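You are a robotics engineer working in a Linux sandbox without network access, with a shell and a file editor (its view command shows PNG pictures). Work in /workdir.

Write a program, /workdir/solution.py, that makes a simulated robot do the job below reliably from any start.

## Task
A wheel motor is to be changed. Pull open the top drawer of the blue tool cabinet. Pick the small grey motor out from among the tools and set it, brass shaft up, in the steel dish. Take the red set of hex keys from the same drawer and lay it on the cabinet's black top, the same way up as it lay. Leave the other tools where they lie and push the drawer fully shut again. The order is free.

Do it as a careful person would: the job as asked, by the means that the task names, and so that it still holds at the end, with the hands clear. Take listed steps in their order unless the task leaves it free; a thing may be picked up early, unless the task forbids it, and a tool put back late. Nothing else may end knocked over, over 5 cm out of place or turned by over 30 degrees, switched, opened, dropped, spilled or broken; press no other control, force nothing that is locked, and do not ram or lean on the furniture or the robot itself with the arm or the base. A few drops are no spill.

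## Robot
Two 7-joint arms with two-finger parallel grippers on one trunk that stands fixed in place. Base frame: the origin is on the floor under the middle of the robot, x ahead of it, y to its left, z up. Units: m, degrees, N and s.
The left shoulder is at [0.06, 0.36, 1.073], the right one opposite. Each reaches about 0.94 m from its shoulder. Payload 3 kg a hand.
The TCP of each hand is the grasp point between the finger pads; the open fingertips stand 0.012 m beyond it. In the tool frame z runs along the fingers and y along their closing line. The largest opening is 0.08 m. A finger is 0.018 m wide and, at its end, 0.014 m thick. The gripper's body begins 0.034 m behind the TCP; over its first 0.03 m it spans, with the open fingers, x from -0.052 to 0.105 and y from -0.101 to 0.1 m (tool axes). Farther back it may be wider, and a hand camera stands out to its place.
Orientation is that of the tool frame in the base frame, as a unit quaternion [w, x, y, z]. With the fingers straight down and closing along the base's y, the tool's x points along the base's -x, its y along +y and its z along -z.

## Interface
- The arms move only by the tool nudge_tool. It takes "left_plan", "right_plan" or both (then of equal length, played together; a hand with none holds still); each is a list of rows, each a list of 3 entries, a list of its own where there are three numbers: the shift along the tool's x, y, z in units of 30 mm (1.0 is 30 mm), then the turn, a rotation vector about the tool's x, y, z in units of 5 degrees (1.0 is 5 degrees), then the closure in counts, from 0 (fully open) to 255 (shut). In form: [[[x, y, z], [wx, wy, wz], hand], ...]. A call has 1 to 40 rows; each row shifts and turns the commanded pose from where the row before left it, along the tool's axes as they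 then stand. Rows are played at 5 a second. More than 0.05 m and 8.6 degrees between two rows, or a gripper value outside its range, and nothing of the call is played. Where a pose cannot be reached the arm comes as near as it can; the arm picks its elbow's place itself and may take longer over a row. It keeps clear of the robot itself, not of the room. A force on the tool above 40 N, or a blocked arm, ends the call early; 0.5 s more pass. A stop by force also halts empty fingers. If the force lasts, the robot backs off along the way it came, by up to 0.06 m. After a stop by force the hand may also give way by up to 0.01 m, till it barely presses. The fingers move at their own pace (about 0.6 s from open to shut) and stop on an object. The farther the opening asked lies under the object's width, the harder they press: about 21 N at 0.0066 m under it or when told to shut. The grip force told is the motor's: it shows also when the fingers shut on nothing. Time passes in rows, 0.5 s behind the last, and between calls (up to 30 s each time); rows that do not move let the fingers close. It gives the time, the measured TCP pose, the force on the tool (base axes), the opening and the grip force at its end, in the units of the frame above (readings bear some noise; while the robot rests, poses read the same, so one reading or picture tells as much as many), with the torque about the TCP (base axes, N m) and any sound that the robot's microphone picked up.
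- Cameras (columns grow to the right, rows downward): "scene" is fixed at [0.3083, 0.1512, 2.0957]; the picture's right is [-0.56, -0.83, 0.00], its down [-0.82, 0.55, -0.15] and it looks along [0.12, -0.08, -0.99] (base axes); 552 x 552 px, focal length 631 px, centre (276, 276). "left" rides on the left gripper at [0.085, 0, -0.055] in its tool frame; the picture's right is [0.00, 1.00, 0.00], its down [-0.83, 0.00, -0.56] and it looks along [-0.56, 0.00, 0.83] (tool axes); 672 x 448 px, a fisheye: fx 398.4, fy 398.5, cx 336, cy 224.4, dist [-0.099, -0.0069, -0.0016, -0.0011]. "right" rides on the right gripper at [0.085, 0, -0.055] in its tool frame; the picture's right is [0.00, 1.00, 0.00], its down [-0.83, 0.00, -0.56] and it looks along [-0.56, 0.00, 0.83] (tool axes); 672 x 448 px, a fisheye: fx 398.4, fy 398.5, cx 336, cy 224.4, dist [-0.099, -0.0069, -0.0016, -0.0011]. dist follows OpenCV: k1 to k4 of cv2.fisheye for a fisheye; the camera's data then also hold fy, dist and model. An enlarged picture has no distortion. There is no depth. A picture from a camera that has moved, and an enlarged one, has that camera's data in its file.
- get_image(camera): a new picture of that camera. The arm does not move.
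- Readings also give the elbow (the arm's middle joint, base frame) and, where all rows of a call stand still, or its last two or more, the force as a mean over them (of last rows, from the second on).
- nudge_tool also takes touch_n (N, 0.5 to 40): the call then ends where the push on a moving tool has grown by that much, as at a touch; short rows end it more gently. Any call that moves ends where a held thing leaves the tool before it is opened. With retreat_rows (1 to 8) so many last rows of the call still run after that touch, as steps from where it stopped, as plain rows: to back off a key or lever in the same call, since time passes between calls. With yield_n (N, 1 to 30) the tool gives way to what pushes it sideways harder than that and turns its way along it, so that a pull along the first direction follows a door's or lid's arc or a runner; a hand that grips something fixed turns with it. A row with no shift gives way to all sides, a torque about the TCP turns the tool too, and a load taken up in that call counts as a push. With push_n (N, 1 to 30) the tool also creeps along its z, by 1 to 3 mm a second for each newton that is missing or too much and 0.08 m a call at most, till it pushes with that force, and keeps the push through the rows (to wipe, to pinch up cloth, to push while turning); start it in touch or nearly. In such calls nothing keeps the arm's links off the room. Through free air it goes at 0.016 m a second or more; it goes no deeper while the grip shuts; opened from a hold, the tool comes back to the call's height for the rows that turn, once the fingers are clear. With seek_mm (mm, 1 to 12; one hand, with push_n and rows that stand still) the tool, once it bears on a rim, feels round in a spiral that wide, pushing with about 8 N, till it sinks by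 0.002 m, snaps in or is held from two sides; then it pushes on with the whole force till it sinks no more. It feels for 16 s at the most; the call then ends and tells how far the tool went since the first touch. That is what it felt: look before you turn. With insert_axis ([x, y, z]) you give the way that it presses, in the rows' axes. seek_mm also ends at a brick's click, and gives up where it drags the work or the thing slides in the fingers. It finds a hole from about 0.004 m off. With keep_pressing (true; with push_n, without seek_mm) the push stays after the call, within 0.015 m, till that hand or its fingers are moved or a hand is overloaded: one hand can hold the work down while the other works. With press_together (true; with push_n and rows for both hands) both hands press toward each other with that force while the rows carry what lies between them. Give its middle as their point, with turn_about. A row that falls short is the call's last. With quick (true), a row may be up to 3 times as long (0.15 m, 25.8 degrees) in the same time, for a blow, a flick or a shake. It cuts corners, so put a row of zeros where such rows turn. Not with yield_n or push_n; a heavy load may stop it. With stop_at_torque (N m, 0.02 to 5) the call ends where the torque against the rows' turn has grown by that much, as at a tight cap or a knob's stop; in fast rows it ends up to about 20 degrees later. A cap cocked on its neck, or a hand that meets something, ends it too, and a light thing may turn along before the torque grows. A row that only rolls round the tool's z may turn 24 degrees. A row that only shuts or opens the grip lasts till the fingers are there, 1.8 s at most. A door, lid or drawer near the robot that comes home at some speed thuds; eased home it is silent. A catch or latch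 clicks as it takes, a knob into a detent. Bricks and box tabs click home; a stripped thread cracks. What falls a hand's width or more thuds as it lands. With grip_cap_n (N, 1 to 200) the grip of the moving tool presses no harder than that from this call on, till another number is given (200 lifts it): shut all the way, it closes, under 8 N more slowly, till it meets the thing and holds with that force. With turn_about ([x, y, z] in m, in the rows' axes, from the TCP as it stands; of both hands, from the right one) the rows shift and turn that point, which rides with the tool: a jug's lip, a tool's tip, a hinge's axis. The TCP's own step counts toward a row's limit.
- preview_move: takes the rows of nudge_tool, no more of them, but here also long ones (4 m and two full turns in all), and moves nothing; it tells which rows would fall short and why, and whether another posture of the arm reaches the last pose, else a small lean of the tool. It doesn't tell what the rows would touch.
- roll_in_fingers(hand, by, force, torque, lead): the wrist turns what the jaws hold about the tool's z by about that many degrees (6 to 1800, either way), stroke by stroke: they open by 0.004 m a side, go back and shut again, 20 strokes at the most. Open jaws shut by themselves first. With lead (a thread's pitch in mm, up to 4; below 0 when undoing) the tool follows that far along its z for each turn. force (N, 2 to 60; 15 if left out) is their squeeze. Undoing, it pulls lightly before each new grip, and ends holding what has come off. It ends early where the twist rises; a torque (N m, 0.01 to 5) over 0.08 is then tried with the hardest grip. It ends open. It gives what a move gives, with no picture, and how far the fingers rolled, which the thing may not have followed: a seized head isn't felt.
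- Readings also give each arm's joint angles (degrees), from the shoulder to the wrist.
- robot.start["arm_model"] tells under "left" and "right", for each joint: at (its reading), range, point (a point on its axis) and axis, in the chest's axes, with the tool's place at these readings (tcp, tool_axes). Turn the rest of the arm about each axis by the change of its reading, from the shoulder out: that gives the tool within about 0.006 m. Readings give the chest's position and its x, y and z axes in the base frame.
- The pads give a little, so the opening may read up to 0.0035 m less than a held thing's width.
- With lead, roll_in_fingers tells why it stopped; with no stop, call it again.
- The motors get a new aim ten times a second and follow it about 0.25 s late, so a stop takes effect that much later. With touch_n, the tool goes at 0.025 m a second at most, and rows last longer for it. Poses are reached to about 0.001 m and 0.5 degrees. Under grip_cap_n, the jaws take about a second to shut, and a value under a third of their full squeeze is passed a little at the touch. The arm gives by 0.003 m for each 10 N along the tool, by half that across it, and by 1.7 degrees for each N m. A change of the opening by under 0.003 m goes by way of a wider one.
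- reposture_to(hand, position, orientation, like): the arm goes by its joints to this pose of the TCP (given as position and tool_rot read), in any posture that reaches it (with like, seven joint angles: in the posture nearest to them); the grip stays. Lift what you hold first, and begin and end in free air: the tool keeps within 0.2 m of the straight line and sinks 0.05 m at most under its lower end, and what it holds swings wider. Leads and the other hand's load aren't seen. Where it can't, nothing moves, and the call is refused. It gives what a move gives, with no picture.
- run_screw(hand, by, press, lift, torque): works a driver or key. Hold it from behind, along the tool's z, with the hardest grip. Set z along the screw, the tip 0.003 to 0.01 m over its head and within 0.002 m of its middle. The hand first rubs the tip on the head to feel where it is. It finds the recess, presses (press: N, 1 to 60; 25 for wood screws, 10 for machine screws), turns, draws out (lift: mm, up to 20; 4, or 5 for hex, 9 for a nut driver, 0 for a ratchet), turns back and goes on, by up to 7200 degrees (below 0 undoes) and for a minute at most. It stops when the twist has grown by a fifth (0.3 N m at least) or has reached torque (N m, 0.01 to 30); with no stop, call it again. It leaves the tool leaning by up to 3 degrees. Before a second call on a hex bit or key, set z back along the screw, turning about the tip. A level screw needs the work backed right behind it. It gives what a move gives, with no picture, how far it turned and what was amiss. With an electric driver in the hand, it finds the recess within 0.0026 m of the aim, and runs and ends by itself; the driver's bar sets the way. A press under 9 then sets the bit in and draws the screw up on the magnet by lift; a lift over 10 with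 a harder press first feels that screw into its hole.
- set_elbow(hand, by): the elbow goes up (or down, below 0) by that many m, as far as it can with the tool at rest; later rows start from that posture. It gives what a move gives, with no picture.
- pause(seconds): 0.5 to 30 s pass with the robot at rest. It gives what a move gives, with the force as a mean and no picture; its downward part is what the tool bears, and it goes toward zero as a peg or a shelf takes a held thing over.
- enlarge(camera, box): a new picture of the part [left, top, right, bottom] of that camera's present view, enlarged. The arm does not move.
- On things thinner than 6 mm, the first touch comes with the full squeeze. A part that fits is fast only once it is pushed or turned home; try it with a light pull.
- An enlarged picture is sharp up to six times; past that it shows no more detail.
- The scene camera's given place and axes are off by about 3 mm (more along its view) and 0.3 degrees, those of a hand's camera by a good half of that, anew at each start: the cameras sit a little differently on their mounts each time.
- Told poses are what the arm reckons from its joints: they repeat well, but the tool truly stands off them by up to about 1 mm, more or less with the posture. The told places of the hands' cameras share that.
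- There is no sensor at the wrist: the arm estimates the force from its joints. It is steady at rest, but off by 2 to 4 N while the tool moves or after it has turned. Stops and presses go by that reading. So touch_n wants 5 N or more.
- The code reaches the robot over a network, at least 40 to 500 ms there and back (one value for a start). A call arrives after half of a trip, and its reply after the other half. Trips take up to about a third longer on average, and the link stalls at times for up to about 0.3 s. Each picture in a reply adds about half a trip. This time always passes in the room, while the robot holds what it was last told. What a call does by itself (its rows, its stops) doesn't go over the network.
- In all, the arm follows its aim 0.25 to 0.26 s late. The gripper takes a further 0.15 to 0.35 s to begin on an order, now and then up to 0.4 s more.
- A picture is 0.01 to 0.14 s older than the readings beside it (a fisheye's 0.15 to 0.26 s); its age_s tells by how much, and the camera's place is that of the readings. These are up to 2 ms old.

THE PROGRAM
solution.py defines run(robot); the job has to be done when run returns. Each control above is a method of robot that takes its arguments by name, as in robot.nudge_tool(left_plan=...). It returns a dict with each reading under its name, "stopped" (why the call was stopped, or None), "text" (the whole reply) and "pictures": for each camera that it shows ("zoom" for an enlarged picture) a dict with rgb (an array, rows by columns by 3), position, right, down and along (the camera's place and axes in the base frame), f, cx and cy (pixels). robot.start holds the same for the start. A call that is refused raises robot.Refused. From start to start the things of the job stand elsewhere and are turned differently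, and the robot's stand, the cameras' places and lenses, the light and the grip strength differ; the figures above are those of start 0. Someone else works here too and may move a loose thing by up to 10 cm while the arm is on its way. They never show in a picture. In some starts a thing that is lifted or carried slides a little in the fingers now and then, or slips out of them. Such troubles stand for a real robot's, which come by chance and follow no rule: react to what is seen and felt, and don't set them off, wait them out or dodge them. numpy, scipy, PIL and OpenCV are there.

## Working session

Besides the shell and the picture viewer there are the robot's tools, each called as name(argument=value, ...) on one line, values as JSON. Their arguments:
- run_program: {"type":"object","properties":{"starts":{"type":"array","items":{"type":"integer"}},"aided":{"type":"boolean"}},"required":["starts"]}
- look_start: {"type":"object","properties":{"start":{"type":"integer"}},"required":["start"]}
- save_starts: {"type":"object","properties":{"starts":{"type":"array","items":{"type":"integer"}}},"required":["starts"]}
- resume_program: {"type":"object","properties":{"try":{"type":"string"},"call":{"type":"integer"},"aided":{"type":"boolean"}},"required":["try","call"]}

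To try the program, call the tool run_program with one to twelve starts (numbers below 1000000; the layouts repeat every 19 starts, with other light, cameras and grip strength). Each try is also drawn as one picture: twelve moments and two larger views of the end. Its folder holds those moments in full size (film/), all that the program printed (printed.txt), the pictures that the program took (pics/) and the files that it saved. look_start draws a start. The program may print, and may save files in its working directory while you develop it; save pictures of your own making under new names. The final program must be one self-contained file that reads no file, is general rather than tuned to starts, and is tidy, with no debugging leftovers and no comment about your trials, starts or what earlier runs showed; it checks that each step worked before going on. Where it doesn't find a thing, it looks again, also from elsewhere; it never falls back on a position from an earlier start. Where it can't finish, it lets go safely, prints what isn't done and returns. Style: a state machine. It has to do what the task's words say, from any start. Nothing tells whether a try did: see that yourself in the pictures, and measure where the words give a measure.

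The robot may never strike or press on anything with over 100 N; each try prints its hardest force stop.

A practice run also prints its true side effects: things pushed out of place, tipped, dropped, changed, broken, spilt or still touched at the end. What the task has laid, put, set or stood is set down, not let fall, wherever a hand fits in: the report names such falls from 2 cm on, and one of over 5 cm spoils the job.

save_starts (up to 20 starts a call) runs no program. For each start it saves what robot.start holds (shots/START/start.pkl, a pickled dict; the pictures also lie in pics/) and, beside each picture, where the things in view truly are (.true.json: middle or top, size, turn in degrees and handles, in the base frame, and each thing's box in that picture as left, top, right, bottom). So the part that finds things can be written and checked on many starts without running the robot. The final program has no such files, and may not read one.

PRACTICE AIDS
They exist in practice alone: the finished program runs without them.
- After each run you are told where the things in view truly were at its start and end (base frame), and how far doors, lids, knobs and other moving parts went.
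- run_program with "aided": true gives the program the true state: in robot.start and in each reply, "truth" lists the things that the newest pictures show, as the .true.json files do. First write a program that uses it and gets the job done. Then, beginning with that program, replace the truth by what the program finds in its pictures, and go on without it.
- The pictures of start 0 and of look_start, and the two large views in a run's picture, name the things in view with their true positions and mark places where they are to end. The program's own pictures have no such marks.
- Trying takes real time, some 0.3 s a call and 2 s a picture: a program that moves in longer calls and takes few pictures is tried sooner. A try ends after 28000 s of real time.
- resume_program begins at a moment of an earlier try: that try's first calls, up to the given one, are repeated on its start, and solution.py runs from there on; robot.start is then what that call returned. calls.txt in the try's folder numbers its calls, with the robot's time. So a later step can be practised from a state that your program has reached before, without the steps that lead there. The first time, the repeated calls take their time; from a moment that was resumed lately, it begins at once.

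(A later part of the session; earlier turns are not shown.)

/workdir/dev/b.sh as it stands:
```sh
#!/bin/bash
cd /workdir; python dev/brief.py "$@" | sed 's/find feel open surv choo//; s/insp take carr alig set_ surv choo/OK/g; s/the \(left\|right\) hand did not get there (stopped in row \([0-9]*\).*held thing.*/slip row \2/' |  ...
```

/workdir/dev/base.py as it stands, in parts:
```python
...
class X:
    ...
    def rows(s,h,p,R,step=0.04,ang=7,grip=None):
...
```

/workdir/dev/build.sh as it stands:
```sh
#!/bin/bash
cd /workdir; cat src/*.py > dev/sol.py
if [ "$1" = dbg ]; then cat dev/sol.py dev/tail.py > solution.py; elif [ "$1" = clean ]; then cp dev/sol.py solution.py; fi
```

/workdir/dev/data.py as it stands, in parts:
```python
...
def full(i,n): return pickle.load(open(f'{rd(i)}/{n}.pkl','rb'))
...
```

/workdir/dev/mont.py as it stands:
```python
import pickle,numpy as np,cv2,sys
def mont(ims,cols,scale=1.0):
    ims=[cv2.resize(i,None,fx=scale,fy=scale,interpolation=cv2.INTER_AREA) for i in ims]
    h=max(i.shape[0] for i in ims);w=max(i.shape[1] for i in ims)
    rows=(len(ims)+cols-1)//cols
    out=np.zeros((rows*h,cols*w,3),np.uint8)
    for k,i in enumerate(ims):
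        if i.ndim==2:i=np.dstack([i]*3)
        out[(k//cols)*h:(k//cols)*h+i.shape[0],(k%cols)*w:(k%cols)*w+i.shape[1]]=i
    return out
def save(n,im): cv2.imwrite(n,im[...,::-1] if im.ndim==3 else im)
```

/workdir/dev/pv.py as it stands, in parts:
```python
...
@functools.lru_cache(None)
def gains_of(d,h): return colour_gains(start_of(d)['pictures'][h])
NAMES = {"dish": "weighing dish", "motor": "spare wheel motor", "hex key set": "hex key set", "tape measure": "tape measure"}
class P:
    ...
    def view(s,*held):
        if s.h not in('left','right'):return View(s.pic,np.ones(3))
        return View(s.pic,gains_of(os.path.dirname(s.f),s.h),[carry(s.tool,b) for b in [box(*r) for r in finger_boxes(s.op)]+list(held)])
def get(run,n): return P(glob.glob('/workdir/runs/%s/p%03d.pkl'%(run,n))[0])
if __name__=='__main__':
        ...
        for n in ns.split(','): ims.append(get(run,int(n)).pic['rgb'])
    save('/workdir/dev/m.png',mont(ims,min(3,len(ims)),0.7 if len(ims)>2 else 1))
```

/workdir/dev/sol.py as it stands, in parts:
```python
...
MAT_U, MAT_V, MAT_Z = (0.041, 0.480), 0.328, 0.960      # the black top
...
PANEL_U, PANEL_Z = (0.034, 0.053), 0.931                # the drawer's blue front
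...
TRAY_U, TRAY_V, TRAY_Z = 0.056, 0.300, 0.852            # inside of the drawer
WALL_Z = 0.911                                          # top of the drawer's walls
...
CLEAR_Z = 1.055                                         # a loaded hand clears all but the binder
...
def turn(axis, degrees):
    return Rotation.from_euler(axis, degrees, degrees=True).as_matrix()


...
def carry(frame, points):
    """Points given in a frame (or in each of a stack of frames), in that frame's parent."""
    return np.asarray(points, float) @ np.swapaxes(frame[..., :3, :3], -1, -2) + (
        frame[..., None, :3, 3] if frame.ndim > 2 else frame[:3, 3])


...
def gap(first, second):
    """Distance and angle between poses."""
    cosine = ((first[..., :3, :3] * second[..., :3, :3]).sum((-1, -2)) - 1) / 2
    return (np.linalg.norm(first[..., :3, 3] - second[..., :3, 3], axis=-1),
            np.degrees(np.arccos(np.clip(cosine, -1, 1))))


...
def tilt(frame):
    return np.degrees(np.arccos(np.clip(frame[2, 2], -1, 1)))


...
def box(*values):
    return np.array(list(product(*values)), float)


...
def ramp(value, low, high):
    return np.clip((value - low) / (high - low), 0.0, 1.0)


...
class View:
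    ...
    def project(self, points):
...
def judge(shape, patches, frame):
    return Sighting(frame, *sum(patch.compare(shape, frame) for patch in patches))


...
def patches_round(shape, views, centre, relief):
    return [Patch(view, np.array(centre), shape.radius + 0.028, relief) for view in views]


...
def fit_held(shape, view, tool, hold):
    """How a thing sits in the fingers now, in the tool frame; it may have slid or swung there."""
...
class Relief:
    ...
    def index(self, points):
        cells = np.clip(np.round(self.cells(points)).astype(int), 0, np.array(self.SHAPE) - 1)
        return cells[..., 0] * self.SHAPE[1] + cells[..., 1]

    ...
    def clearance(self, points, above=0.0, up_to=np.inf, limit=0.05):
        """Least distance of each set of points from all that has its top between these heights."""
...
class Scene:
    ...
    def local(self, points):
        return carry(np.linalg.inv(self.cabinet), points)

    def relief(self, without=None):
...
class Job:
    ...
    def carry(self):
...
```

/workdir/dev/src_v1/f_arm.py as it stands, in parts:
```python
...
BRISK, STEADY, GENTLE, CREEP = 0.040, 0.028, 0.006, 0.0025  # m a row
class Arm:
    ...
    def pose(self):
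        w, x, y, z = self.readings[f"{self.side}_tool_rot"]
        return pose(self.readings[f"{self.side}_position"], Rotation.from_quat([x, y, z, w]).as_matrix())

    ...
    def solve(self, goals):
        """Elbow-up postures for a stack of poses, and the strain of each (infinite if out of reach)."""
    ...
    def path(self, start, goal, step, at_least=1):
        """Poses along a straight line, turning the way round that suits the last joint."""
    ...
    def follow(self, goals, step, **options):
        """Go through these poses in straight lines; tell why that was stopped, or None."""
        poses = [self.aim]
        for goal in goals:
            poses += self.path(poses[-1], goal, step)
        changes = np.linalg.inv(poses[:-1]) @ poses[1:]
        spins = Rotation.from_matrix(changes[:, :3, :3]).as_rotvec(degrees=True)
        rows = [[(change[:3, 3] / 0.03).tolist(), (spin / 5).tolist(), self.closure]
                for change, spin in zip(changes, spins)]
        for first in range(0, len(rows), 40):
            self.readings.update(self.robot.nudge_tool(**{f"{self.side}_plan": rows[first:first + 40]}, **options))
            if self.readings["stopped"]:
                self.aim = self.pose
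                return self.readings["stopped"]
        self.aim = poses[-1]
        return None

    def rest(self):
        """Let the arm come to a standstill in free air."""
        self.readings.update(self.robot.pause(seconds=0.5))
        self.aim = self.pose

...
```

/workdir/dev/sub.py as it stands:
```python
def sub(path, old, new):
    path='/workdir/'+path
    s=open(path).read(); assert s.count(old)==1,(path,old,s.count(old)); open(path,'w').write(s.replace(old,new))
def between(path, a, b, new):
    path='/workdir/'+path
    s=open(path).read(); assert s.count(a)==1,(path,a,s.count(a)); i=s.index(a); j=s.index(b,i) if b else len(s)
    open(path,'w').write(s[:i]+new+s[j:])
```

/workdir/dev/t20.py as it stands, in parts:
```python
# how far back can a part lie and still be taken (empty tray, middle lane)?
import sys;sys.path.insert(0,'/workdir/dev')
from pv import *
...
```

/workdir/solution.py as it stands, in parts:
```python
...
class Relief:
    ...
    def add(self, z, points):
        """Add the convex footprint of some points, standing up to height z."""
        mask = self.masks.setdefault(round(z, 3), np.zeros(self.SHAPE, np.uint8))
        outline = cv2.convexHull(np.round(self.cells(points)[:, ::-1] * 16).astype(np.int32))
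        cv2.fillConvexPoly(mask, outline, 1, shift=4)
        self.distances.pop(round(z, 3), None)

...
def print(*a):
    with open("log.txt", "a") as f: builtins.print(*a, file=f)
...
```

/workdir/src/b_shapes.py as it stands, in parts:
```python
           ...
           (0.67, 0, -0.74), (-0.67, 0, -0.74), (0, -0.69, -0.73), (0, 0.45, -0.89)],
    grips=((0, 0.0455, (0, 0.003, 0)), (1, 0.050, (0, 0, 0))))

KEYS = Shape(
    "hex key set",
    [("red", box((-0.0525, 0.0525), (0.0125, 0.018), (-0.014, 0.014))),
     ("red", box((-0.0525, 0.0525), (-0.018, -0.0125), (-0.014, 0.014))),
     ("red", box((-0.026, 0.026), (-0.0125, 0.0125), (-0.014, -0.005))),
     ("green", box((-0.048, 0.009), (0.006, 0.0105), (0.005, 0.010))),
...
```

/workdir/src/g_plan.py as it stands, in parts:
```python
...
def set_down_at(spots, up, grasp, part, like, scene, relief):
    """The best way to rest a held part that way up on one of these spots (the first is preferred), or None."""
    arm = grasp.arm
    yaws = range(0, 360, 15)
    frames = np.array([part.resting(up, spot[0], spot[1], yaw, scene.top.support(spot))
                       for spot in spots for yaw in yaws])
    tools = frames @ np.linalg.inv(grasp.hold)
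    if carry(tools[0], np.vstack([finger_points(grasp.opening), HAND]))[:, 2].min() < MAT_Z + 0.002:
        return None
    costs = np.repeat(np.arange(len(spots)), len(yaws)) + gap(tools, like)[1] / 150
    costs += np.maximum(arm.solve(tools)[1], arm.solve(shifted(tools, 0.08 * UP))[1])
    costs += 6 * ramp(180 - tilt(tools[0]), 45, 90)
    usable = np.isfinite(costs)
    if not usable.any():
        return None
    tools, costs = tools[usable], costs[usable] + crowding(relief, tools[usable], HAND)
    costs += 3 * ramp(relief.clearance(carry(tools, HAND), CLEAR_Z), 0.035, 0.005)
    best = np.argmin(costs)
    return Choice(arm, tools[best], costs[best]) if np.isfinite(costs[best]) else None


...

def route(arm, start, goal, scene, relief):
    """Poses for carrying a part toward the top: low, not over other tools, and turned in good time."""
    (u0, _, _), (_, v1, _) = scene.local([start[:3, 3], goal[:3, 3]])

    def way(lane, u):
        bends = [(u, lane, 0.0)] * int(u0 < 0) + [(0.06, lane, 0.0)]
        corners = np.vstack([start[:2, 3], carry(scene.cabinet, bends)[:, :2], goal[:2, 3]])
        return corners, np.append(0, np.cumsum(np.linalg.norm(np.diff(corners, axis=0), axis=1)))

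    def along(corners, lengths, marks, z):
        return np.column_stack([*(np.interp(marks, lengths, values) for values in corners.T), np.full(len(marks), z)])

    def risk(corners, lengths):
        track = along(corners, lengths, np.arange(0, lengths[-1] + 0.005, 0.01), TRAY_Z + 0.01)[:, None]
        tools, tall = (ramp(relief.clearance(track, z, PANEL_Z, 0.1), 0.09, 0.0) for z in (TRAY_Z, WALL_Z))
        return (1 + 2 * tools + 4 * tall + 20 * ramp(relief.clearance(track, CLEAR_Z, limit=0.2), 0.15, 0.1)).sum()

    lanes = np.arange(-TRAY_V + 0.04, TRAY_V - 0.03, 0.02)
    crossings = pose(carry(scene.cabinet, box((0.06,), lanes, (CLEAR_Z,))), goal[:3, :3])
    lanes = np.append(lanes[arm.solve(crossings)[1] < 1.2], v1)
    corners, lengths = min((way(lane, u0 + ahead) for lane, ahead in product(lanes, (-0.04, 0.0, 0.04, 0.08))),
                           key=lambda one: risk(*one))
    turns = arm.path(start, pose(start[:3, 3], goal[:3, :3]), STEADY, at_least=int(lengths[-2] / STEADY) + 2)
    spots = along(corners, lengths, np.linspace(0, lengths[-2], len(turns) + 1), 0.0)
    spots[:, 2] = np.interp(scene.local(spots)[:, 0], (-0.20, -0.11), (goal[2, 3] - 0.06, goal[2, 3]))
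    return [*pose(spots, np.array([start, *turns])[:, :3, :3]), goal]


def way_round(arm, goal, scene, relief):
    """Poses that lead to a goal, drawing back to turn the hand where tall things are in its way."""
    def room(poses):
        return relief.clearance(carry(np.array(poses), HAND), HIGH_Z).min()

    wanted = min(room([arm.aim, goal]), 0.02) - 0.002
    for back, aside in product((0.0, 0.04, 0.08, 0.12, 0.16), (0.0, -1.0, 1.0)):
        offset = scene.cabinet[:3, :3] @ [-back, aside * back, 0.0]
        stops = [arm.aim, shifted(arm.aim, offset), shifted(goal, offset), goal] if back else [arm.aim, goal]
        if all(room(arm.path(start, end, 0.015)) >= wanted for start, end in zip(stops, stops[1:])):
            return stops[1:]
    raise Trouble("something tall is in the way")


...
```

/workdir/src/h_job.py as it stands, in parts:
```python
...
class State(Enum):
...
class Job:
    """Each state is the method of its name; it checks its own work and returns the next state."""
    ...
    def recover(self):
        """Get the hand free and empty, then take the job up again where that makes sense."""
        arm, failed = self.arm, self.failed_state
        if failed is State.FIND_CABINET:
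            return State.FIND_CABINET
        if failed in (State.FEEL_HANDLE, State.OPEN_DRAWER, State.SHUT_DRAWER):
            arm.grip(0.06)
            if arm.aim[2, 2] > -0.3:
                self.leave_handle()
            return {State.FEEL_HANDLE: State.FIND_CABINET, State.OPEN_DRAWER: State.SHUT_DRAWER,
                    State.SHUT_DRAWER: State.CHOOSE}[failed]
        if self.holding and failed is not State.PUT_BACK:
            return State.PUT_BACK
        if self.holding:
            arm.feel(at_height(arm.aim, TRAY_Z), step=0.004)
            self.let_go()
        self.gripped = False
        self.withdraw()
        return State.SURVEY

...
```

```bash
cd /workdir && cat > /tmp/e.py <<'E'
import sys;sys.path.insert(0,'/workdir/dev')
from sub import *
s=open('src/g_plan.py').read()
a=s.index('def route(');b=s.index('def way_round')
s=s[:a]+'''def route(arm, start, goal, scene, relief):
    """Poses for carrying a part to the top, such that it can be taken up again wherever it may fall.

    It goes low and between the other tools, and is turned before it crosses the cabinet's edge."""
    (u0, _, z0), (_, v1, _) = scene.local([start[:3, 3], goal[:3, 3]])
    turned, beyond = (-0.11, 0.07) if z0 < MAT_Z else (0.10, 0.10)

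    def way(lane, u):
        bends = carry(scene.cabinet, box((min(u, turned), turned, beyond), (lane,), (0.0,)))
        corners = np.vstack([start[:2, 3], bends[:, :2], goal[:2, 3]])
        return corners, np.append(0, np.cumsum(np.linalg.norm(np.diff(corners, axis=0), axis=1)))

    def along(corners, lengths, marks, z):
        return np.column_stack([*(np.interp(marks, lengths, values) for values in corners.T), np.full(len(marks), z)])

    def risk(corners, lengths):
        track = along(corners, lengths, np.arange(0, lengths[-1] + 0.005, 0.01), TRAY_Z + 0.01)[:, None]
        tools, tall = (ramp(relief.clearance(track, z, PANEL_Z, 0.1), 0.09, 0.0) for z in (TRAY_Z, WALL_Z))
        return (1 + 2 * tools + 4 * tall + 20 * ramp(relief.clearance(track, CLEAR_Z, limit=0.2), 0.15, 0.1)).sum()

    lanes = np.arange(-TRAY_V + 0.04, TRAY_V - 0.03, 0.02)
    for u in (turned, beyond):
        easy = arm.solve(pose(carry(scene.cabinet, box((u,), lanes, (CLEAR_Z,))), goal[:3, :3]))[1] < 1.2
        lanes = np.append(lanes[easy], v1)
    corners, lengths = min((way(lane, u0 + ahead) for lane, ahead in product(lanes, (-0.04, 0.0, 0.04, 0.08))),
                           key=lambda one: risk(*one))
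    turns = arm.path(start, pose(start[:3, 3], goal[:3, :3]), STEADY, at_least=int(lengths[2] / STEADY) + 2)
    spots = along(corners, lengths, np.append(np.linspace(0, lengths[2], len(turns) + 1), lengths[3]), 0.0)
    spots[:, 2] = np.interp(scene.local(spots)[:, 0], (-0.20, -0.11), (goal[2, 3] - 0.06, goal[2, 3]))
    return [*pose(spots, np.array([start, *turns, goal])[:, :3, :3]), goal]


'''+s[b:]
open('src/g_plan.py','w').write(s)
sub('src/g_plan.py','''    costs += 6 * ramp(180 - tilt(tools[0]), 45, 90)
''','''    costs += 6 * ramp(180 - tilt(tools[0]), 45, 90)
    if part is KEYS:  # fallen along the cabinet's edge, it would leave the hand no room
        costs += ramp(abs(tools[:, :3, 1] @ scene.cabinet[:3, 0]), 0.4, 0.9)
''')
sub('src/f_arm.py','''        for first in range(0, len(rows), 40):
            self.readings.update(self.robot.nudge_tool(**{f"{self.side}_plan": rows[first:first + 40]}, **options))
''','''        for batch in np.array_split(range(len(rows)), (len(rows) + 39) // 40):
            self.readings.update(self.robot.nudge_tool(**{f"{self.side}_plan": [rows[n] for n in batch]}, **options))
''')
sub('src/b_shapes.py','(1, 0.050, (0, 0, 0))))','(1, 0.050, (0, 0, 0)), (2, 0.037, (0, 0.003, 0.0055))))')
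E
python /tmp/e.py; dev/build.sh dbg; grep -B3 -A8 'barely' runs/022_start50/log.txt | head -5 >/dev/null; sed -n '/^== inspect/,/barely/p' runs/022_start50/log.txt | head -24 | cut -c1-170; cat dev/t9.py | head -30
```

```text
== inspect
    #32 75s nudge r n18 [0.2792, -0.659, 1.2739] ypr -55 0 -0 F [5.1, -1.9, 1.4] op 0.08 0.1 J [2, -44, -35, 119, -24, 98, 27]  
    #33 78s repos r n0 [0.2808, -0.6594, 1.2731] ypr -55 -0 -0 F [4.9, -1.3, 4.0] op 0.08 0.1 J [-52, -32, -1, 120, -1, 92, 2]  
    #35 83s nudge l n15 [0.4503, 0.1216, 1.1991] ypr 0 -0 -0 F [-0.9, 0.5, 0.7] op 0.08 0.1 J [-27, -30, 46, 119, 21, 83, 13]  
    #36 86s repos l n0 [0.4495, 0.1203, 1.2002] ypr -0 0 -0 F [1.0, -0.3, 1.0] op 0.08 0.1 J [32, -19, 0, 120, 0, 79, 32]  
    #38 92s nudge l n20 [0.3167, -0.0028, 1.0323] ypr -135 -22 -1 F [-2.8, -1.8, 0.3] op 0.08 0.1 J [52, -11, 10, 137, -22, 63, -62]  
    #40 get_image {'camera': 'left'}
  seen: dish [ 0. -1.] 0 t0/0 | hex  [-1. -3.] -1 t0/0 | moto [3. 1.] 1 t0/0 | tape [-1. -1.] -1 t0/1 cpu 0.7
  grasp: motor left cost 0.9 [0.361 0.041 0.869] w 0.05 op 0.065 hold [0.001 0.    0.004]
== take
    #41 96s nudge l n10 [0.3616, 0.0401, 0.9438] ypr 171 10 -0 F [-3.4, -0.5, -2.1] op 0.08 0.1 J [60, -3, -15, 142, 6, 50, -148]  
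    #43 get_image {'camera': 'left'}
    #44 99s nudge l n1 [0.3616, 0.0401, 0.9438] ypr 171 10 0 F [-4.4, -1.1, -1.6] op 0.065 0.1 J [60, -3, -15, 142, 7, 50, -148]  
    #45 103s nudge l n19 T6 [0.3615, 0.0408, 0.8685] ypr 171 10 0 F [3.6, -1.2, 0.0] op 0.065 0.1 J [59, 7, -13, 143, 12, 39, -153]  
    #46 105s nudge l n1 [0.3613, 0.0406, 0.8687] ypr 171 10 0 F [3.5, -0.6, -0.1] op 0.05 20.5 J [59, 7, -13, 143, 12, 39, -154]  
    #47 107s nudge l n4 [0.3613, 0.0406, 0.8894] ypr 171 10 0 F [1.6, 0.4, 4.6] op 0.03 20.9 J [59, 4, -14, 143, 10, 42, -152]  
        TRUE spare w [0.358, 0.049, 0.865] yaw -8.0 tilt 0 in hand [-0. -8. 25.]
TAKE: the motor is barely held
== inspect
    #61 140s nudge l n20 [0.3145, 0.0079, 1.0324] ypr -135 -22 -0 F [-0.2, 0.3, 0.9] op 0.0798 0.0 J [53, -13, 8, 139, -22, 62, -62]  
    #63 get_image {'camera': 'left'}
  seen: dish [-2.  1.] 0 t0/0 | hex  [-3. -1.] -2 t0/0 | moto [3. 1.] 0 t0/0 | tape [-3.  1.] 2 t0/1 cpu 0.8
  grasp: motor left cost 1.0 [0.361 0.05  0.869] w 0.05 op 0.065 hold [0.001 0.    0.004]
== take
# offline: can tipped parts be righted?
import sys,time;sys.path.insert(0,'dev')
from pv import *
rng=np.random.default_rng(int(sys.argv[1]))
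for run in('016_start11','016_start18','016_start13'):
    d='/workdir/runs/'+run;fs=sorted(glob.glob(d+'/p*.pkl'));ps=[P(f) for f in fs[1:4]]
    st=dict(start_of(d));arms=[Arm(None,st,h) for h in('right','left')]
    sc=ps[2].scene;print(run,sc.survey([ps[2].view()],[p.view() for p in ps[:2]]));sc.ways_up[KEYS]=UP
    for part in(MOTOR,KEYS):
        f0=sc.poses[part]
        for rest in part.rests[1:]:
            sc.poses[part]=part.resting(rest,*f0[:2,3],rng.uniform(0,360),TRAY_Z);o=[];t0=time.time()
            for k in range(4):
                g=choose_grasp(arms,part,sc,[])
                if g is None:o.append('NONE');break
                p=choose_place(g,part,g.tool,sc,sc.relief(without=part));fr=p.tool@g.hold
                pit=lambda T:np.degrees(np.arcsin(-T[2,0]))
                o.append('%s %.1f+%.1f p%.0f>%.0f t%.0f'%(g.arm.side[0],g.cost,p.cost,pit(g.tool),pit(p.tool),tilt(fr)))
                if p.final:break
                if tilt(fr)<50: fr=pose(part.resting(UP,*fr[:2,3],0,MAT_Z)[:3,3],turn_by(swing(fr[:3,2],UP))@fr[:3,:3])
                sc.poses[part]=fr
            print('  ',part.name[:3],rest,' | '.join(o),'%.0fs'%(time.time()-t0))
        sc.poses[part]=f0
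```

```bash
cd /workdir && cat > /tmp/e.py <<'E'
import sys;sys.path.insert(0,'/workdir/dev')
from sub import *
sub('src/h_job.py','''        if self.holding and failed is not State.PUT_BACK:''','''        arm.rest()
        if self.holding and failed is not State.PUT_BACK:''')
sub('src/f_arm.py','"""Let the arm come to a standstill in free air."""','"""Let the arm and the fingers come to a standstill."""')
E
python /tmp/e.py; cat > dev/drop.py <<'E'

# ---- dev only: lose each part once on the last stretch of its carry
_carry = Job.carry; DROPPED = set()
def carry_and_drop(job):
    if job.part in DROPPED: return _carry(job)
    DROPPED.add(job.part); rb = job.robot; real = rb.nudge_tool; key = job.arm.side + "_plan"
    rng = np.random.default_rng(int(rb.start["left_position"][0] * 1e4) + len(DROPPED))
    def nudge(**k):
        del rb.nudge_tool
        n = int(rng.integers(1, 8)); print("TUMBLE: drop", job.part.name, n, "rows before the end")
        for row in k[key][-n:]: row[2] = int(255 * (1 - (job.arm.opening + 0.012) / 0.08))
        real(**k)
        return real(**{key: [[[0, 0, 0], [0, 0, 0], 255]]})
    rb.nudge_tool = nudge
    return _carry(job)
Job.carry = carry_and_drop
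E
dev/build.sh dbg; cat dev/drop.py >> solution.py
```

```text
(no output)
```

run_program(starts=[49,50,43,44,45,46,47,48], aided=true)

```text
start 49: the program ran to its end; ended at 358 s after 158 calls; force stops 0; side effects: none; picture: runs/023_start49/film.png
truly, at the start (base frame, m): top tool cabinet drawer middle [0.761, 0.0, 0.872], slid to 0.0 (shut 0.0, open 0.375); weigh dish top [0.858, 0.1, 0.971], turned -154.0 degrees; tool cabinet top top [0.86, 0.0, 0.96], turned -90.0 degrees; solder reel middle [0.95, -0.2, 0.972], turned 180.0 degrees
truly, at the end (base frame, m): top tool cabinet drawer middle [0.761, 0.0, 0.872], slid to -0.0 (shut 0.0, open 0.375); spare wheel motor middle [0.867, 0.099, 0.984], turned 86.0 degrees; weigh dish top [0.863, 0.101, 0.971], turned -153.0 degrees; hex key set middle [0.73, -0.243, 0.974], turned 163.0 degrees; tool cabinet top top [0.86, 0.0, 0.96], turned -90.0 degrees
truly, parts that move: top tool cabinet drawer slides from 0 (shut) to 375 (open) mm: 0 at the start, 0 to 361 on the way, -0 at the end; second tool cabinet drawer slides from 0 (shut) to 375 (open) mm: 0 at the start, 0 to 0 on the way, 0 at the end; third tool cabinet drawer slides from 0 (shut) to 375 (open) mm: 0 at the start, 0 to 0 on the way, 0 at the end; fourth tool cabinet drawer slides from 0 (shut) to 375 (open) mm: 0 at the start, 0 to 0 on the way, 0 at the end; motor shaft turns from 0 (shut) to 360 (open) degrees: -0 at the start, -0 to -0 on the way, 0 at the end

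start 50: the program ran to its end; ended at 563 s after 255 calls; force stops 0; side effects: hex key set was dropped, not set down; motor was dropped, not set down; spare wheel motor was let fall 5 cm into its place; picture: runs/023_start50/film.png
truly, at the start (base frame, m): top tool cabinet drawer middle [0.761, 0.05, 0.872], slid to 0.0 (shut 0.0, open 0.375); weigh dish top [0.71, 0.115, 0.971], turned 111.0 degrees; tool cabinet top top [0.86, 0.05, 0.96], turned -90.0 degrees; weighing dish middle [0.71, 0.115, 0.977], turned 111.0 degrees; ring binder middle [0.92, 0.33, 1.119], turned -90.0 degrees
truly, at the end (base frame, m): top tool cabinet drawer middle [0.761, 0.05, 0.872], slid to -0.0 (shut 0.0, open 0.375); spare wheel motor middle [0.71, 0.125, 0.984], turned -15.0 degrees; weigh dish top [0.71, 0.116, 0.971], turned 112.0 degrees; hex key set middle [0.961, -0.11, 0.866], turned 110.0 degrees; tool cabinet top top [0.86, 0.05, 0.96], turned -90.0 degrees
truly, parts that move: top tool cabinet drawer slides from 0 (shut) to 375 (open) mm: 0 at the start, 0 to 359.6 on the way, -0 at the end; second tool cabinet drawer slides from 0 (shut) to 375 (open) mm: 0 at the start, 0 to 0 on the way, 0 at the end; third tool cabinet drawer slides from 0 (shut) to 375 (open) mm: 0 at the start, 0 to 0 on the way, 0 at the end; fourth tool cabinet drawer slides from 0 (shut) to 375 (open) mm: 0 at the start, 0 to 0 on the way, 0 at the end; motor shaft turns from 0 (shut) to 360 (open) degrees: 0 at the start, -0.7 to 0.2 on the way, -0.6 at the end

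start 43: the program ran to its end; ended at 573 s after 301 calls; force stops 0; side effects: none; picture: runs/023_start43/film.png
truly, at the start (base frame, m): top tool cabinet drawer middle [0.711, 0.0, 0.872], slid to 0.0 (shut 0.0, open 0.375); weigh dish top [0.686, 0.115, 0.971], turned 33.0 degrees; tool cabinet top top [0.81, 0.0, 0.96], turned -90.0 degrees; weighing dish middle [0.686, 0.115, 0.977], turned 33.0 degrees; ring binder middle [0.87, 0.28, 1.119], turned -90.0 degrees
truly, at the end (base frame, m): top tool cabinet drawer middle [0.711, 0.0, 0.872], slid to -0.0 (shut 0.0, open 0.375); spare wheel motor middle [0.686, 0.114, 0.984], turned -135.0 degrees; weigh dish top [0.686, 0.115, 0.971], turned 33.0 degrees; hex key set middle [0.69, -0.242, 0.974], turned -15.0 degrees; tool cabinet top top [0.81, 0.0, 0.96], turned -90.0 degrees
truly, parts that move: top tool cabinet drawer slides from 0 (shut) to 375 (open) mm: 0 at the start, 0 to 359.5 on the way, -0 at the end; second tool cabinet drawer slides from 0 (shut) to 375 (open) mm: 0 at the start, 0 to 0 on the way, 0 at the end; third tool cabinet drawer slides from 0 (shut) to 375 (open) mm: 0 at the start, 0 to 0 on the way, 0 at the end; fourth tool cabinet drawer slides from 0 (shut) to 375 (open) mm: 0 at the start, 0 to 0 on the way, 0 at the end; motor shaft turns from 0 (shut) to 360 (open) degrees: -0 at the start, -0 to -0 on the way, -0 at the end

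start 44: the program ran to its end; ended at 849 s after 319 calls; force stops 0; side effects: none; picture: runs/023_start44/film.png
truly, at the start (base frame, m): top tool cabinet drawer middle [0.761, 0.0, 0.872], slid to 0.0 (shut 0.0, open 0.375); weigh dish top [0.848, 0.097, 0.971], turned 94.0 degrees; tool cabinet top top [0.86, 0.0, 0.96], turned -90.0 degrees; ring binder middle [0.92, 0.28, 1.119], turned -90.0 degrees; weighing dish middle [0.848, 0.097, 0.977], turned 94.0 degrees; solder reel middle [0.95, -0.2, 0.972], turned 180.0 degrees
truly, at the end (base frame, m): top tool cabinet drawer middle [0.761, 0.0, 0.872], slid to -0.0 (shut 0.0, open 0.375); spare wheel motor middle [0.846, 0.096, 0.984], turned 91.0 degrees; weigh dish top [0.848, 0.097, 0.971], turned 94.0 degrees; hex key set middle [0.73, -0.238, 0.974], turned 165.0 degrees; tool cabinet top top [0.86, 0.0, 0.96], turned -90.0 degrees
truly, parts that move: top tool cabinet drawer slides from 0 (shut) to 375 (open) mm: 0 at the start, 0 to 359.3 on the way, -0 at the end; second tool cabinet drawer slides from 0 (shut) to 375 (open) mm: 0 at the start, 0 to 0 on the way, 0 at the end; third tool cabinet drawer slides from 0 (shut) to 375 (open) mm: 0 at the start, 0 to 0 on the way, 0 at the end; fourth tool cabinet drawer slides from 0 (shut) to 375 (open) mm: 0 at the start, 0 to 0 on the way, 0 at the end; motor shaft turns from 0 (shut) to 360 (open) degrees: 0 at the start, 0 to 0 on the way, -0 at the end

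start 45: the program ran to its end; ended at 1438 s after 533 calls; force stops 0; side effects: weigh dish was pushed out of place; weigh dish was dropped, not set down; hex key set was dropped, not set down; hex key set was let fall 5 cm into its place; picture: runs/023_start45/film.png
truly, at the start (base frame, m): top tool cabinet drawer middle [0.761, 0.0, 0.872], slid to 0.0 (shut 0.0, open 0.375); weigh dish top [0.743, 0.023, 0.971], turned -105.0 degrees; tool cabinet top top [0.86, 0.0, 0.96], turned -90.0 degrees; weighing dish middle [0.743, 0.023, 0.977], turned -105.0 degrees; ring binder middle [0.92, 0.28, 1.119], turned -90.0 degrees
truly, at the end (base frame, m): top tool cabinet drawer middle [0.761, 0.0, 0.872], slid to -0.0 (shut 0.0, open 0.375); spare wheel motor middle [0.726, -0.095, 0.973], turned -16.0 degrees; hex key set middle [0.729, -0.24, 0.974], turned 165.0 degrees; tool cabinet top top [0.86, 0.0, 0.96], turned -90.0 degrees
truly, parts that move: top tool cabinet drawer slides from 0 (shut) to 375 (open) mm: 0 at the start, 0 to 360.3 on the way, -0 at the end; second tool cabinet drawer slides from 0 (shut) to 375 (open) mm: 0 at the start, 0 to 0 on the way, 0 at the end; third tool cabinet drawer slides from 0 (shut) to 375 (open) mm: 0 at the start, 0 to 0 on the way, 0 at the end; fourth tool cabinet drawer slides from 0 (shut) to 375 (open) mm: 0 at the start, 0 to 0 on the way, 0 at the end; motor shaft turns from 0 (shut) to 360 (open) degrees: -0 at the start, -0 to -0 on the way, 0 at the end

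start 46: the program ran to its end; ended at 363 s after 158 calls; force stops 0; side effects: hex key set was let fall 4 cm into its place; picture: runs/023_start46/film.png
truly, at the start (base frame, m): top tool cabinet drawer middle [0.711, 0.05, 0.872], slid to 0.0 (shut 0.0, open 0.375); weigh dish top [0.791, 0.074, 0.971], turned -172.0 degrees; tool cabinet top top [0.81, 0.05, 0.96], turned -90.0 degrees; ring binder middle [0.87, 0.33, 1.119], turned -90.0 degrees; weighing dish middle [0.791, 0.074, 0.977], turned -172.0 degrees; solder reel middle [0.9, -0.15, 0.972], turned 180.0 degrees; solder reel middle [0.95, -0.22, 0.972], turned 180.0 degrees
truly, at the end (base frame, m): top tool cabinet drawer middle [0.711, 0.05, 0.872], slid to -0.0 (shut 0.0, open 0.375); spare wheel motor middle [0.792, 0.071, 0.984], turned 30.0 degrees; weigh dish top [0.793, 0.073, 0.971], turned -172.0 degrees; hex key set middle [0.678, -0.188, 0.974], turned -15.0 degrees; tool cabinet top top [0.81, 0.05, 0.96], turned -90.0 degrees
truly, parts that move: top tool cabinet drawer slides from 0 (shut) to 375 (open) mm: 0 at the start, 0 to 359.9 on the way, -0 at the end; second tool cabinet drawer slides from 0 (shut) to 375 (open) mm: 0 at the start, 0 to 0 on the way, 0 at the end; third tool cabinet drawer slides from 0 (shut) to 375 (open) mm: 0 at the start, 0 to 0 on the way, 0 at the end; fourth tool cabinet drawer slides from 0 (shut) to 375 (open) mm: 0 at the start, 0 to 0 on the way, 0 at the end; motor shaft turns from 0 (shut) to 360 (open) degrees: -0 at the start, -0 to -0 on the way, 0 at the end

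start 47: the program ran to its end; ended at 664 s after 296 calls; force stops 0; side effects: none; picture: runs/023_start47/film.png
truly, at the start (base frame, m): top tool cabinet drawer middle [0.761, 0.1, 0.872], slid to 0.0 (shut 0.0, open 0.375); weigh dish top [0.726, 0.176, 0.971], turned -69.0 degrees; tool cabinet top top [0.86, 0.1, 0.96], turned -90.0 degrees; weighing dish middle [0.726, 0.176, 0.977], turned -69.0 degrees
truly, at the end (base frame, m): top tool cabinet drawer middle [0.761, 0.1, 0.872], slid to -0.0 (shut 0.0, open 0.375); spare wheel motor middle [0.723, 0.178, 0.984], turned 60.0 degrees; weigh dish top [0.726, 0.176, 0.971], turned -69.0 degrees; hex key set middle [0.725, -0.139, 0.974], turned -165.0 degrees; tool cabinet top top [0.86, 0.1, 0.96], turned -90.0 degrees
truly, parts that move: top tool cabinet drawer slides from 0 (shut) to 375 (open) mm: 0 at the start, 0 to 360.7 on the way, -0 at the end; second tool cabinet drawer slides from 0 (shut) to 375 (open) mm: 0 at the start, 0 to 0 on the way, 0 at the end; third tool cabinet drawer slides from 0 (shut) to 375 (open) mm: 0 at the start, 0 to 0 on the way, 0 at the end; fourth tool cabinet drawer slides from 0 (shut) to 375 (open) mm: 0 at the start, 0 to 0 on the way, 0 at the end; motor shaft turns from 0 (shut) to 360 (open) degrees: 0 at the start, 0 to 0 on the way, -0 at the end

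start 48: the program ran to its end; ended at 441 s after 203 calls; force stops 0; side effects: none; picture: runs/023_start48/film.png
truly, at the start (base frame, m): top tool cabinet drawer middle [0.761, 0.1, 0.872], slid to 0.0 (shut 0.0, open 0.375); weigh dish top [0.849, 0.04, 0.971], turned -76.0 degrees; tool cabinet top top [0.86, 0.1, 0.96], turned -90.0 degrees; solder reel middle [0.95, -0.1, 0.972], turned 180.0 degrees; weighing dish middle [0.849, 0.04, 0.977], turned -76.0 degrees
truly, at the end (base frame, m): top tool cabinet drawer middle [0.761, 0.1, 0.872], slid to -0.0 (shut 0.0, open 0.375); spare wheel motor middle [0.854, 0.04, 0.984], turned -90.0 degrees; weigh dish top [0.849, 0.04, 0.971], turned -76.0 degrees; hex key set middle [0.728, 0.181, 0.974], turned -165.0 degrees; tool cabinet top top [0.86, 0.1, 0.96], turned -90.0 degrees
truly, parts that move: top tool cabinet drawer slides from 0 (shut) to 375 (open) mm: 0 at the start, 0 to 359.4 on the way, -0 at the end; second tool cabinet drawer slides from 0 (shut) to 375 (open) mm: 0 at the start, 0 to 0 on the way, 0 at the end; third tool cabinet drawer slides from 0 (shut) to 375 (open) mm: 0 at the start, 0 to 0 on the way, 0 at the end; fourth tool cabinet drawer slides from 0 (shut) to 375 (open) mm: 0 at the start, 0 to 0 on the way, 0 at the end; motor shaft turns from 0 (shut) to 360 (open) degrees: -0 at the start, -0 to 2 on the way, 2 at the end
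```

```bash
cd /workdir && dev/b.sh '023*' | sed 's/FROM \[[^]]*\]//g; s/TRUE //g; s/!! #[0-9]* //g; s/rows before the end//g; s/CARRY: the [a-z ]* is not in the hand//g; s/reco surv choo/R/g; s/insp take carr/itc/g' | cut -c1-1500
```

```text
023_start43  itc  TUMBLE: drop hex key set 2  #48 hex key [0.656, -0.108, 0.974] yaw -27.0 tilt 0   R insp take  TAKE: the hex key set is barely held reco  RECOVER: slip row 1 R itc alig carr  CARRY: there is no way to set the hex key set down reco put_ surv choo itc alig carr  CARRY: there is no way to set the hex key set down reco put_ surv choo itc alig carr  CARRY: there is no way to set the hex key set down reco put_  #161 hex key [0.674, -0.197, 0.974] yaw -17.0 tilt 0  PUT_BACK: slip row 8 R itc  #184 hex key [0.654, -0.203, 0.974] yaw -17.0 tilt 0  CARRY: slip row 4 R OK itc  TUMBLE: drop motor 1  #240 spare w [0.321, -0.154, 0.865] yaw -130.0 tilt 0   R OK shut surv choo fini
023_start44  itc  TUMBLE: drop hex key set 3  #42 hex key [0.705, -0.223, 0.975] yaw -74.0 tilt 176  #43 hex key [0.707, -0.223, 0.974] yaw -74.0 tilt 180   R itc  TUMBLE: drop motor 7  #89 spare w [0.664, 0.002, 0.977] yaw 90.0 tilt 14   R insp take  TAKE: the motor is no longer there R itc alig set_  surv choo OK itc alig set_  surv choo OK shut surv choo fini
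023_start45  itc  TUMBLE: drop motor 2  #48 spare w [0.716, 0.013, 0.986] yaw -27.0 tilt 5   R itc  TUMBLE: drop hex key set 1  #95 hex key [0.729, -0.234, 0.974] yaw 159.0 tilt 0   R insp take  #111 hex key [0.795, -0.261, 0.974] yaw 160.0 tilt 0  TAKE: the hex key set is no longer there R OK insp take  #164 spare w [0.8, 0.035, 0.986] yaw 140.0 tilt 4  #164 weighin [0.777, 0.021, 0.977] yaw -111.0 tilt 0  #165 spare w [0.798, 0.033, 0.987] yaw 140.0 tilt 3  #165 weighin [0.773, 0.018, 0.981] yaw -111.0 tilt 7  carr  #166 spare w [0.818, 0.013, 1.011] yaw 122.0 tilt 18  #166 weighin [0.786, 0.009, 1.014] yaw -125.0 tilt 23  alig  ALIGN: the dish is no longer there reco put_  #170 spare w [0.795, 0.03, 1.01] yaw 138.0 tilt 19  #170 weighin [0.765, 0.017, 1.013] yaw -110.0 tilt 23  #171 spare w [0.796, 0.029, 0.986] yaw 138.0 tilt 17  #171 weighin [0.766, 0.017, 0.988] yaw -110.0 tilt 21  #172 spare w [0.775, 0.027, 0.984] yaw 141.0 tilt 0  #172 weighin [0.757, 0.016, 0.977] yaw -112.0 tilt 0  surv choo insp take [touch #197]  TAKE: something is in the way to the motor R insp take  NOTE left hand out of reach, approached as far as the arm can: row 4 (row 4: the arm is stretched; short by 0.003 m and 6.0 degrees) NOTE left hand out of reach, approached as far as the arm can: row 1 (row 1: the arm is stretched; short by 0.003 m and 6.0 deg
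023_start46  itc  TUMBLE: drop motor 4  #48 spare w [0.67, 0.068, 0.973] yaw 18.0 tilt 0   R OK itc  TUMBLE: drop hex key set 2  #104 hex key [0.646, -0.173, 0.974] yaw -34.0 tilt 0   R OK shut surv choo fini
023_start47  itc  TUMBLE: drop hex key set 5  #42 hex key [0.605, -0.141, 0.905] yaw -180.0 tilt 91   R itc  TUMBLE: drop motor 5  #89 spare w [0.694, 0.023, 0.973] yaw 60.0 tilt 0   R insp take  #123 spare w [0.699, -0.037, 0.973] yaw 59.0 tilt 0  #123 spare w [0.702, -0.068, 0.973] yaw 59.0 tilt 0  TAKE: the motor is no longer there R insp take  NOTE left hand out of reach, approached as far as the arm can: row 6 (row 6: the arm is stretched; short by 0.004 m and 4.0 degrees) carr alig set_ surv choo itc alig set_  surv choo insp take  NOTE right hand out of reach, approached as far as the arm can: row 6 (row 6: the arm is stretched; short by 0.008 m and 8.0 degrees) NOTE right hand out of reach, approached as far as the arm can: row 2 (row 2: the arm is stretched; short by 0.008 m and 8.0 degrees) TAKE: the right hand did not get there (out of reach) R OK shut surv choo fini
023_start48  itc  TUMBLE: drop motor 7  #48 spare w [0.673, 0.137, 0.973] yaw -90.0 tilt 0   R insp take  #68 spare w [0.699, 0.057, 0.973] yaw -90.0 tilt 0  TAKE: the motor is not in the hand R insp take  TAKE: the motor is barely held reco put_ surv choo OK itc  TUMBLE: drop hex key set 5  #144 hex key [0.696, 0.085, 0.974] yaw -157.0 tilt 0   R OK shut surv choo fini
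023_start49  itc  TUMBLE: drop hex key set 6  [#42 'thud']  #42 hex key [0.573, -0.204, 0.866] yaw 165.0 tilt 0   R itc  TUMBLE: drop motor 3  #71 spare w [0.788, 0.079, 0.981] yaw 75.0 tilt 22   R insp take  #93 weighin [0.864, 0.101, 0.98] yaw -153.0 tilt 6  carr  #94 weighin [0.863, 0.101, 0.977] yaw -153.0 tilt 0  alig set_  surv choo itc alig set_  surv choo shut surv choo fini
023_start50  itc  TUMBLE: drop motor 2  #48 spare w [0.695, 0.1, 0.984] yaw -14.0 tilt 0   R itc  TUMBLE: drop hex key set 7  #81 hex key [0.601, -0.11, 0.866] yaw 110.0 tilt 0   R insp take [touch #101]  TAKE: something is in the way to the motor R insp take [touch #120]  TAKE: something is in the way to the motor R insp take [touch #139]  TAKE: slip row 4 R insp take [touch #161]  TAKE: something is in the way to the motor R insp take  NOTE right hand out of reach, approached as far as the arm can: row 5 (row 5: the arm is stretched; short by 0.003 m and 3.0 degrees) NOTE right hand out of reach, approached as far as the arm can: row 1 (row 1: the arm is stretched; short by 0.005 m and 4.0 degrees) TAKE: the right hand did not get there (out of reach) R insp take [touch #210] carr alig set_ surv choo shut surv choo fini  Not done: the hex key set does not lie right way up on the top.
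```

```bash
cd /workdir && sed -n '/#15[0-9] /,/#166 /p' runs/023_start45/log.txt | grep -v get_image | tail -16 | cut -c1-175; echo ----; grep -B9 -m1 'no way' runs/023_start43/log.txt | cut -c1-175; echo ---; grep -B7 -m1 'NOTE' runs/023_start47/log.txt | cut -c1-175;  echo ---; grep -B7 -m1 'NOTE' runs/023_start50/log.txt | cut -c1-175
```

```text
        TRUE spare w [0.718, 0.012, 0.986] yaw -22.0 tilt 5 in hand [10.  1.  4.]
        TRUE weighin [0.747, 0.015, 0.977] yaw -116.0 tilt 0 in hand [  9. -28.  14.]
    #162 402s nudge r n1 [0.7195, 0.0222, 0.9964] ypr 92 11 -2 F [-1.2, -0.2, 5.2] op 0.0575 27.5 J [20, 40, 12, 73, 1, 61, -64]  
        TRUE spare w [0.719, 0.012, 0.991] yaw -18.0 tilt 5 in hand [11.  1.  3.]
        TRUE weighin [0.748, 0.016, 0.978] yaw -116.0 tilt 3 in hand [ 11. -28.  18.]
    #163 405s nudge r n1 [0.7193, 0.0218, 0.9963] ypr 92 11 -2 F [0.5, -0.5, -1.3] op 0.0626 0.1 J [20, 40, 12, 73, 1, 61, -64]  
        TRUE spare w [0.728, -0.002, 0.986] yaw 7.0 tilt 5 in hand [26. -8.  6.]
        TRUE weighin [0.75, 0.015, 0.977] yaw -117.0 tilt 0 in hand [ 11. -30.  18.]
    #164 406s nudge r n1 [0.7207, 0.0217, 0.9976] ypr 92 11 -2 F [3.3, -0.7, 0.7] op 0.0051 28.0 J [20, 40, 12, 73, 1, 61, -64]  
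        TRUE spare w [0.8, 0.035, 0.986] yaw 140.0 tilt 4 FROM [0.728, -0.002, 0.986]
        TRUE weighin [0.777, 0.021, 0.977] yaw -111.0 tilt 0 FROM [0.75, 0.015, 0.977]
    #165 408s nudge r n4 [0.7192, 0.0188, 1.0081] ypr 91 10 -0 F [3.0, -0.1, 0.1] op 0.0043 28.1 J [20, 40, 12, 70, 1, 65, -63]  
        TRUE spare w [0.798, 0.033, 0.987] yaw 140.0 tilt 3 FROM [0.8, 0.035, 0.986]
        TRUE weighin [0.773, 0.018, 0.981] yaw -111.0 tilt 7 FROM [0.777, 0.021, 0.977]
== carry
    #166 411s nudge r n8 [0.742, 0.0226, 1.0555] ypr 75 10 0 F [-0.1, -1.4, -2.8] op 0.003 28.1 J [22, 44, 9, 58, 1, 72, -47]  
----
        TRUE hex key [0.656, -0.107, 0.994] yaw -26.0 tilt 0 in hand [-3. -0.  3.]
== carry
    #101 198s nudge r n9 [0.6883, -0.242, 1.0544] ypr -15 0 -0 F [-0.3, 0.8, 0.2] op 0.036 35.8 J [18, 17, -8, 99, 3, 65, 24]  
        TRUE hex key [0.691, -0.243, 1.051] yaw -15.0 tilt 0 in hand [-3. -0.  3.]
  place: [ 0.688 -0.242  0.978] cost 0.1
== align
    #103 get_image {'camera': 'right'}
  seen: dish [-4. -0.] 0 t0/0 | hex  [-38. 137.] -11 t0/0 | moto [-3. -1.] 0 t0/0 | tape [-4. -0.] 0 t0/1 cpu 0.1
== carry
CARRY: there is no way to set the hex key set down
---
== inspect
    #155 360s nudge l n21 [0.6486, -0.0997, 1.142] ypr -150 -22 0 F [-2.0, 0.3, 1.3] op 0.0801 0.0 J [19, 39, 40, 62, -46, 85, -94]  
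    #157 get_image {'camera': 'left'}
  seen: dish [-3. -0.] 0 t0/0 | hex  [-1. -1.] 179 t90/90 | moto [1. 1.] -1 t0/0 | tape [-4.  0.] -0 t0/1 cpu 0.8
  grasp: motor left cost 0.4 [ 0.7   -0.065  0.977] w 0.0455 op 0.060 hold [-0.002 -0.     0.004]
== take
    #158 364s nudge l n17 [0.6646, -0.0868, 1.1103] ypr -110 -11 0 F [-2.3, -0.3, -0.6] op 0.0801 0.0 J [31, 58, 32, 25, -37, 104, -67]  
NOTE left hand out of reach, approached as far as the arm can: row 6 (row 6: the arm is stretched; short by 0.004 m and 4.0 degrees)
---
    #177 380s repos r n0 [0.4495, -0.1203, 1.2] ypr -0 -0 0 F [3.8, 1.4, 1.5] op 0.0799 0.0 J [32, -19, 0, 120, 0, 79, 32]  
    #179 387s nudge r n22 [0.6368, 0.1173, 1.1497] ypr 165 -22 0 F [0.6, 3.0, -0.2] op 0.0799 0.2 J [36, 30, 12, 69, -26, 72, -114]  
    #181 get_image {'camera': 'right'}
  seen: dish [-2. -0.] 0 t0/0 | hex  [-1. -1.] -1 t0/0 | moto [3. 2.] -0 t0/0 | tape [-4.  1.] 1 t0/1 cpu 4.2
  grasp: motor right cost 5.0 [0.699 0.109 0.992] w 0.0455 op 0.060 hold [0.009 0.    0.005]
== take
    #182 393s nudge r n14 [0.658, 0.1138, 1.1191] ypr 133 -7 0 F [-0.1, 2.5, 1.4] op 0.0799 0.0 J [38, 54, 7, 28, -13, 98, -93]  
NOTE right hand out of reach, approached as far as the arm can: row 5 (row 5: the arm is stretched; short by 0.003 m and 3.0 degrees)
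```

```bash
cd /workdir && cat > dev/t21.py <<'E'
import sys,re;sys.path.insert(0,'/workdir/dev')
from pv import *
def aligns(d):
    st=None;hold=None
    for l in open(d+'/log.txt'):
        if l.startswith('=='): st=l.split()[1]
        elif 'grasp:' in l: part='hex' in l
        elif st=='align' and 'get_image' in l and part: yield int(l.split()[0][1:])
ims=[];n=0
for d in sorted(sum((glob.glob('/workdir/runs/'+p) for p in sys.argv[1:]),[])):
    for k in aligns(d):
        p=P('%s/p%03d.pkl'%(d,k));t=p.T['hex key set']
        if t['tilt']>2: continue
        v=p.view();best=None
        for flip in (0,180):
            hold=np.linalg.inv(p.tool)@pose(t['centre'],turn('z',t['yaw']+flip))
            s=judge(KEYS,patches_round(KEYS,[v],np.array(t['centre']),None),p.tool@hold)
            if best is None or s.merit>best[0].merit: best=s,hold
        s,hold=best;h=fit_held(KEYS,v,p.tool,hold);n+=1
        if h is not hold:
            s2=judge(KEYS,patches_round(KEYS,[v],np.array(t['centre']),None),p.tool@h)
            print(d[14:],k,hold[:3,3],h[:3,3],'%.0f deg'%gap(h,hold)[1],'q %.2f>%.2f m %.1f>%.1f'%(s.quality,s2.quality,s.merit*1e4,s2.merit*1e4))
            im=p.pic['rgb'].copy()
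            for H,c in((hold,(0,255,0)),(h,(0,255,255))):
                for _,cs in KEYS.pieces[:2]: cv2.polylines(im,[cv2.convexHull(v.project(carry(p.tool@H,cs)).astype(np.int32))],True,c,1)
            ims.append(im)
print(n,'pictures')
if ims: save('/workdir/dev/m.png',mont(ims[:2],2,1))
E
dev/build.sh; python dev/t21.py '023*' '022*' '018*'
```

```text
023_start43 103 [-0.003 -0.     0.003] [-0.002  0.001 -0.   ] 8 deg q 0.55>0.72 m 9.6>17.3
023_start43 159 [-0.002  0.     0.004] [-0.001  0.    -0.003] 11 deg q 0.69>0.68 m 15.0>15.8
023_start43 209 [-0.001 -0.     0.003] [ 0.     0.002 -0.   ] 8 deg q 0.62>0.70 m 12.3>17.2
29 pictures
```

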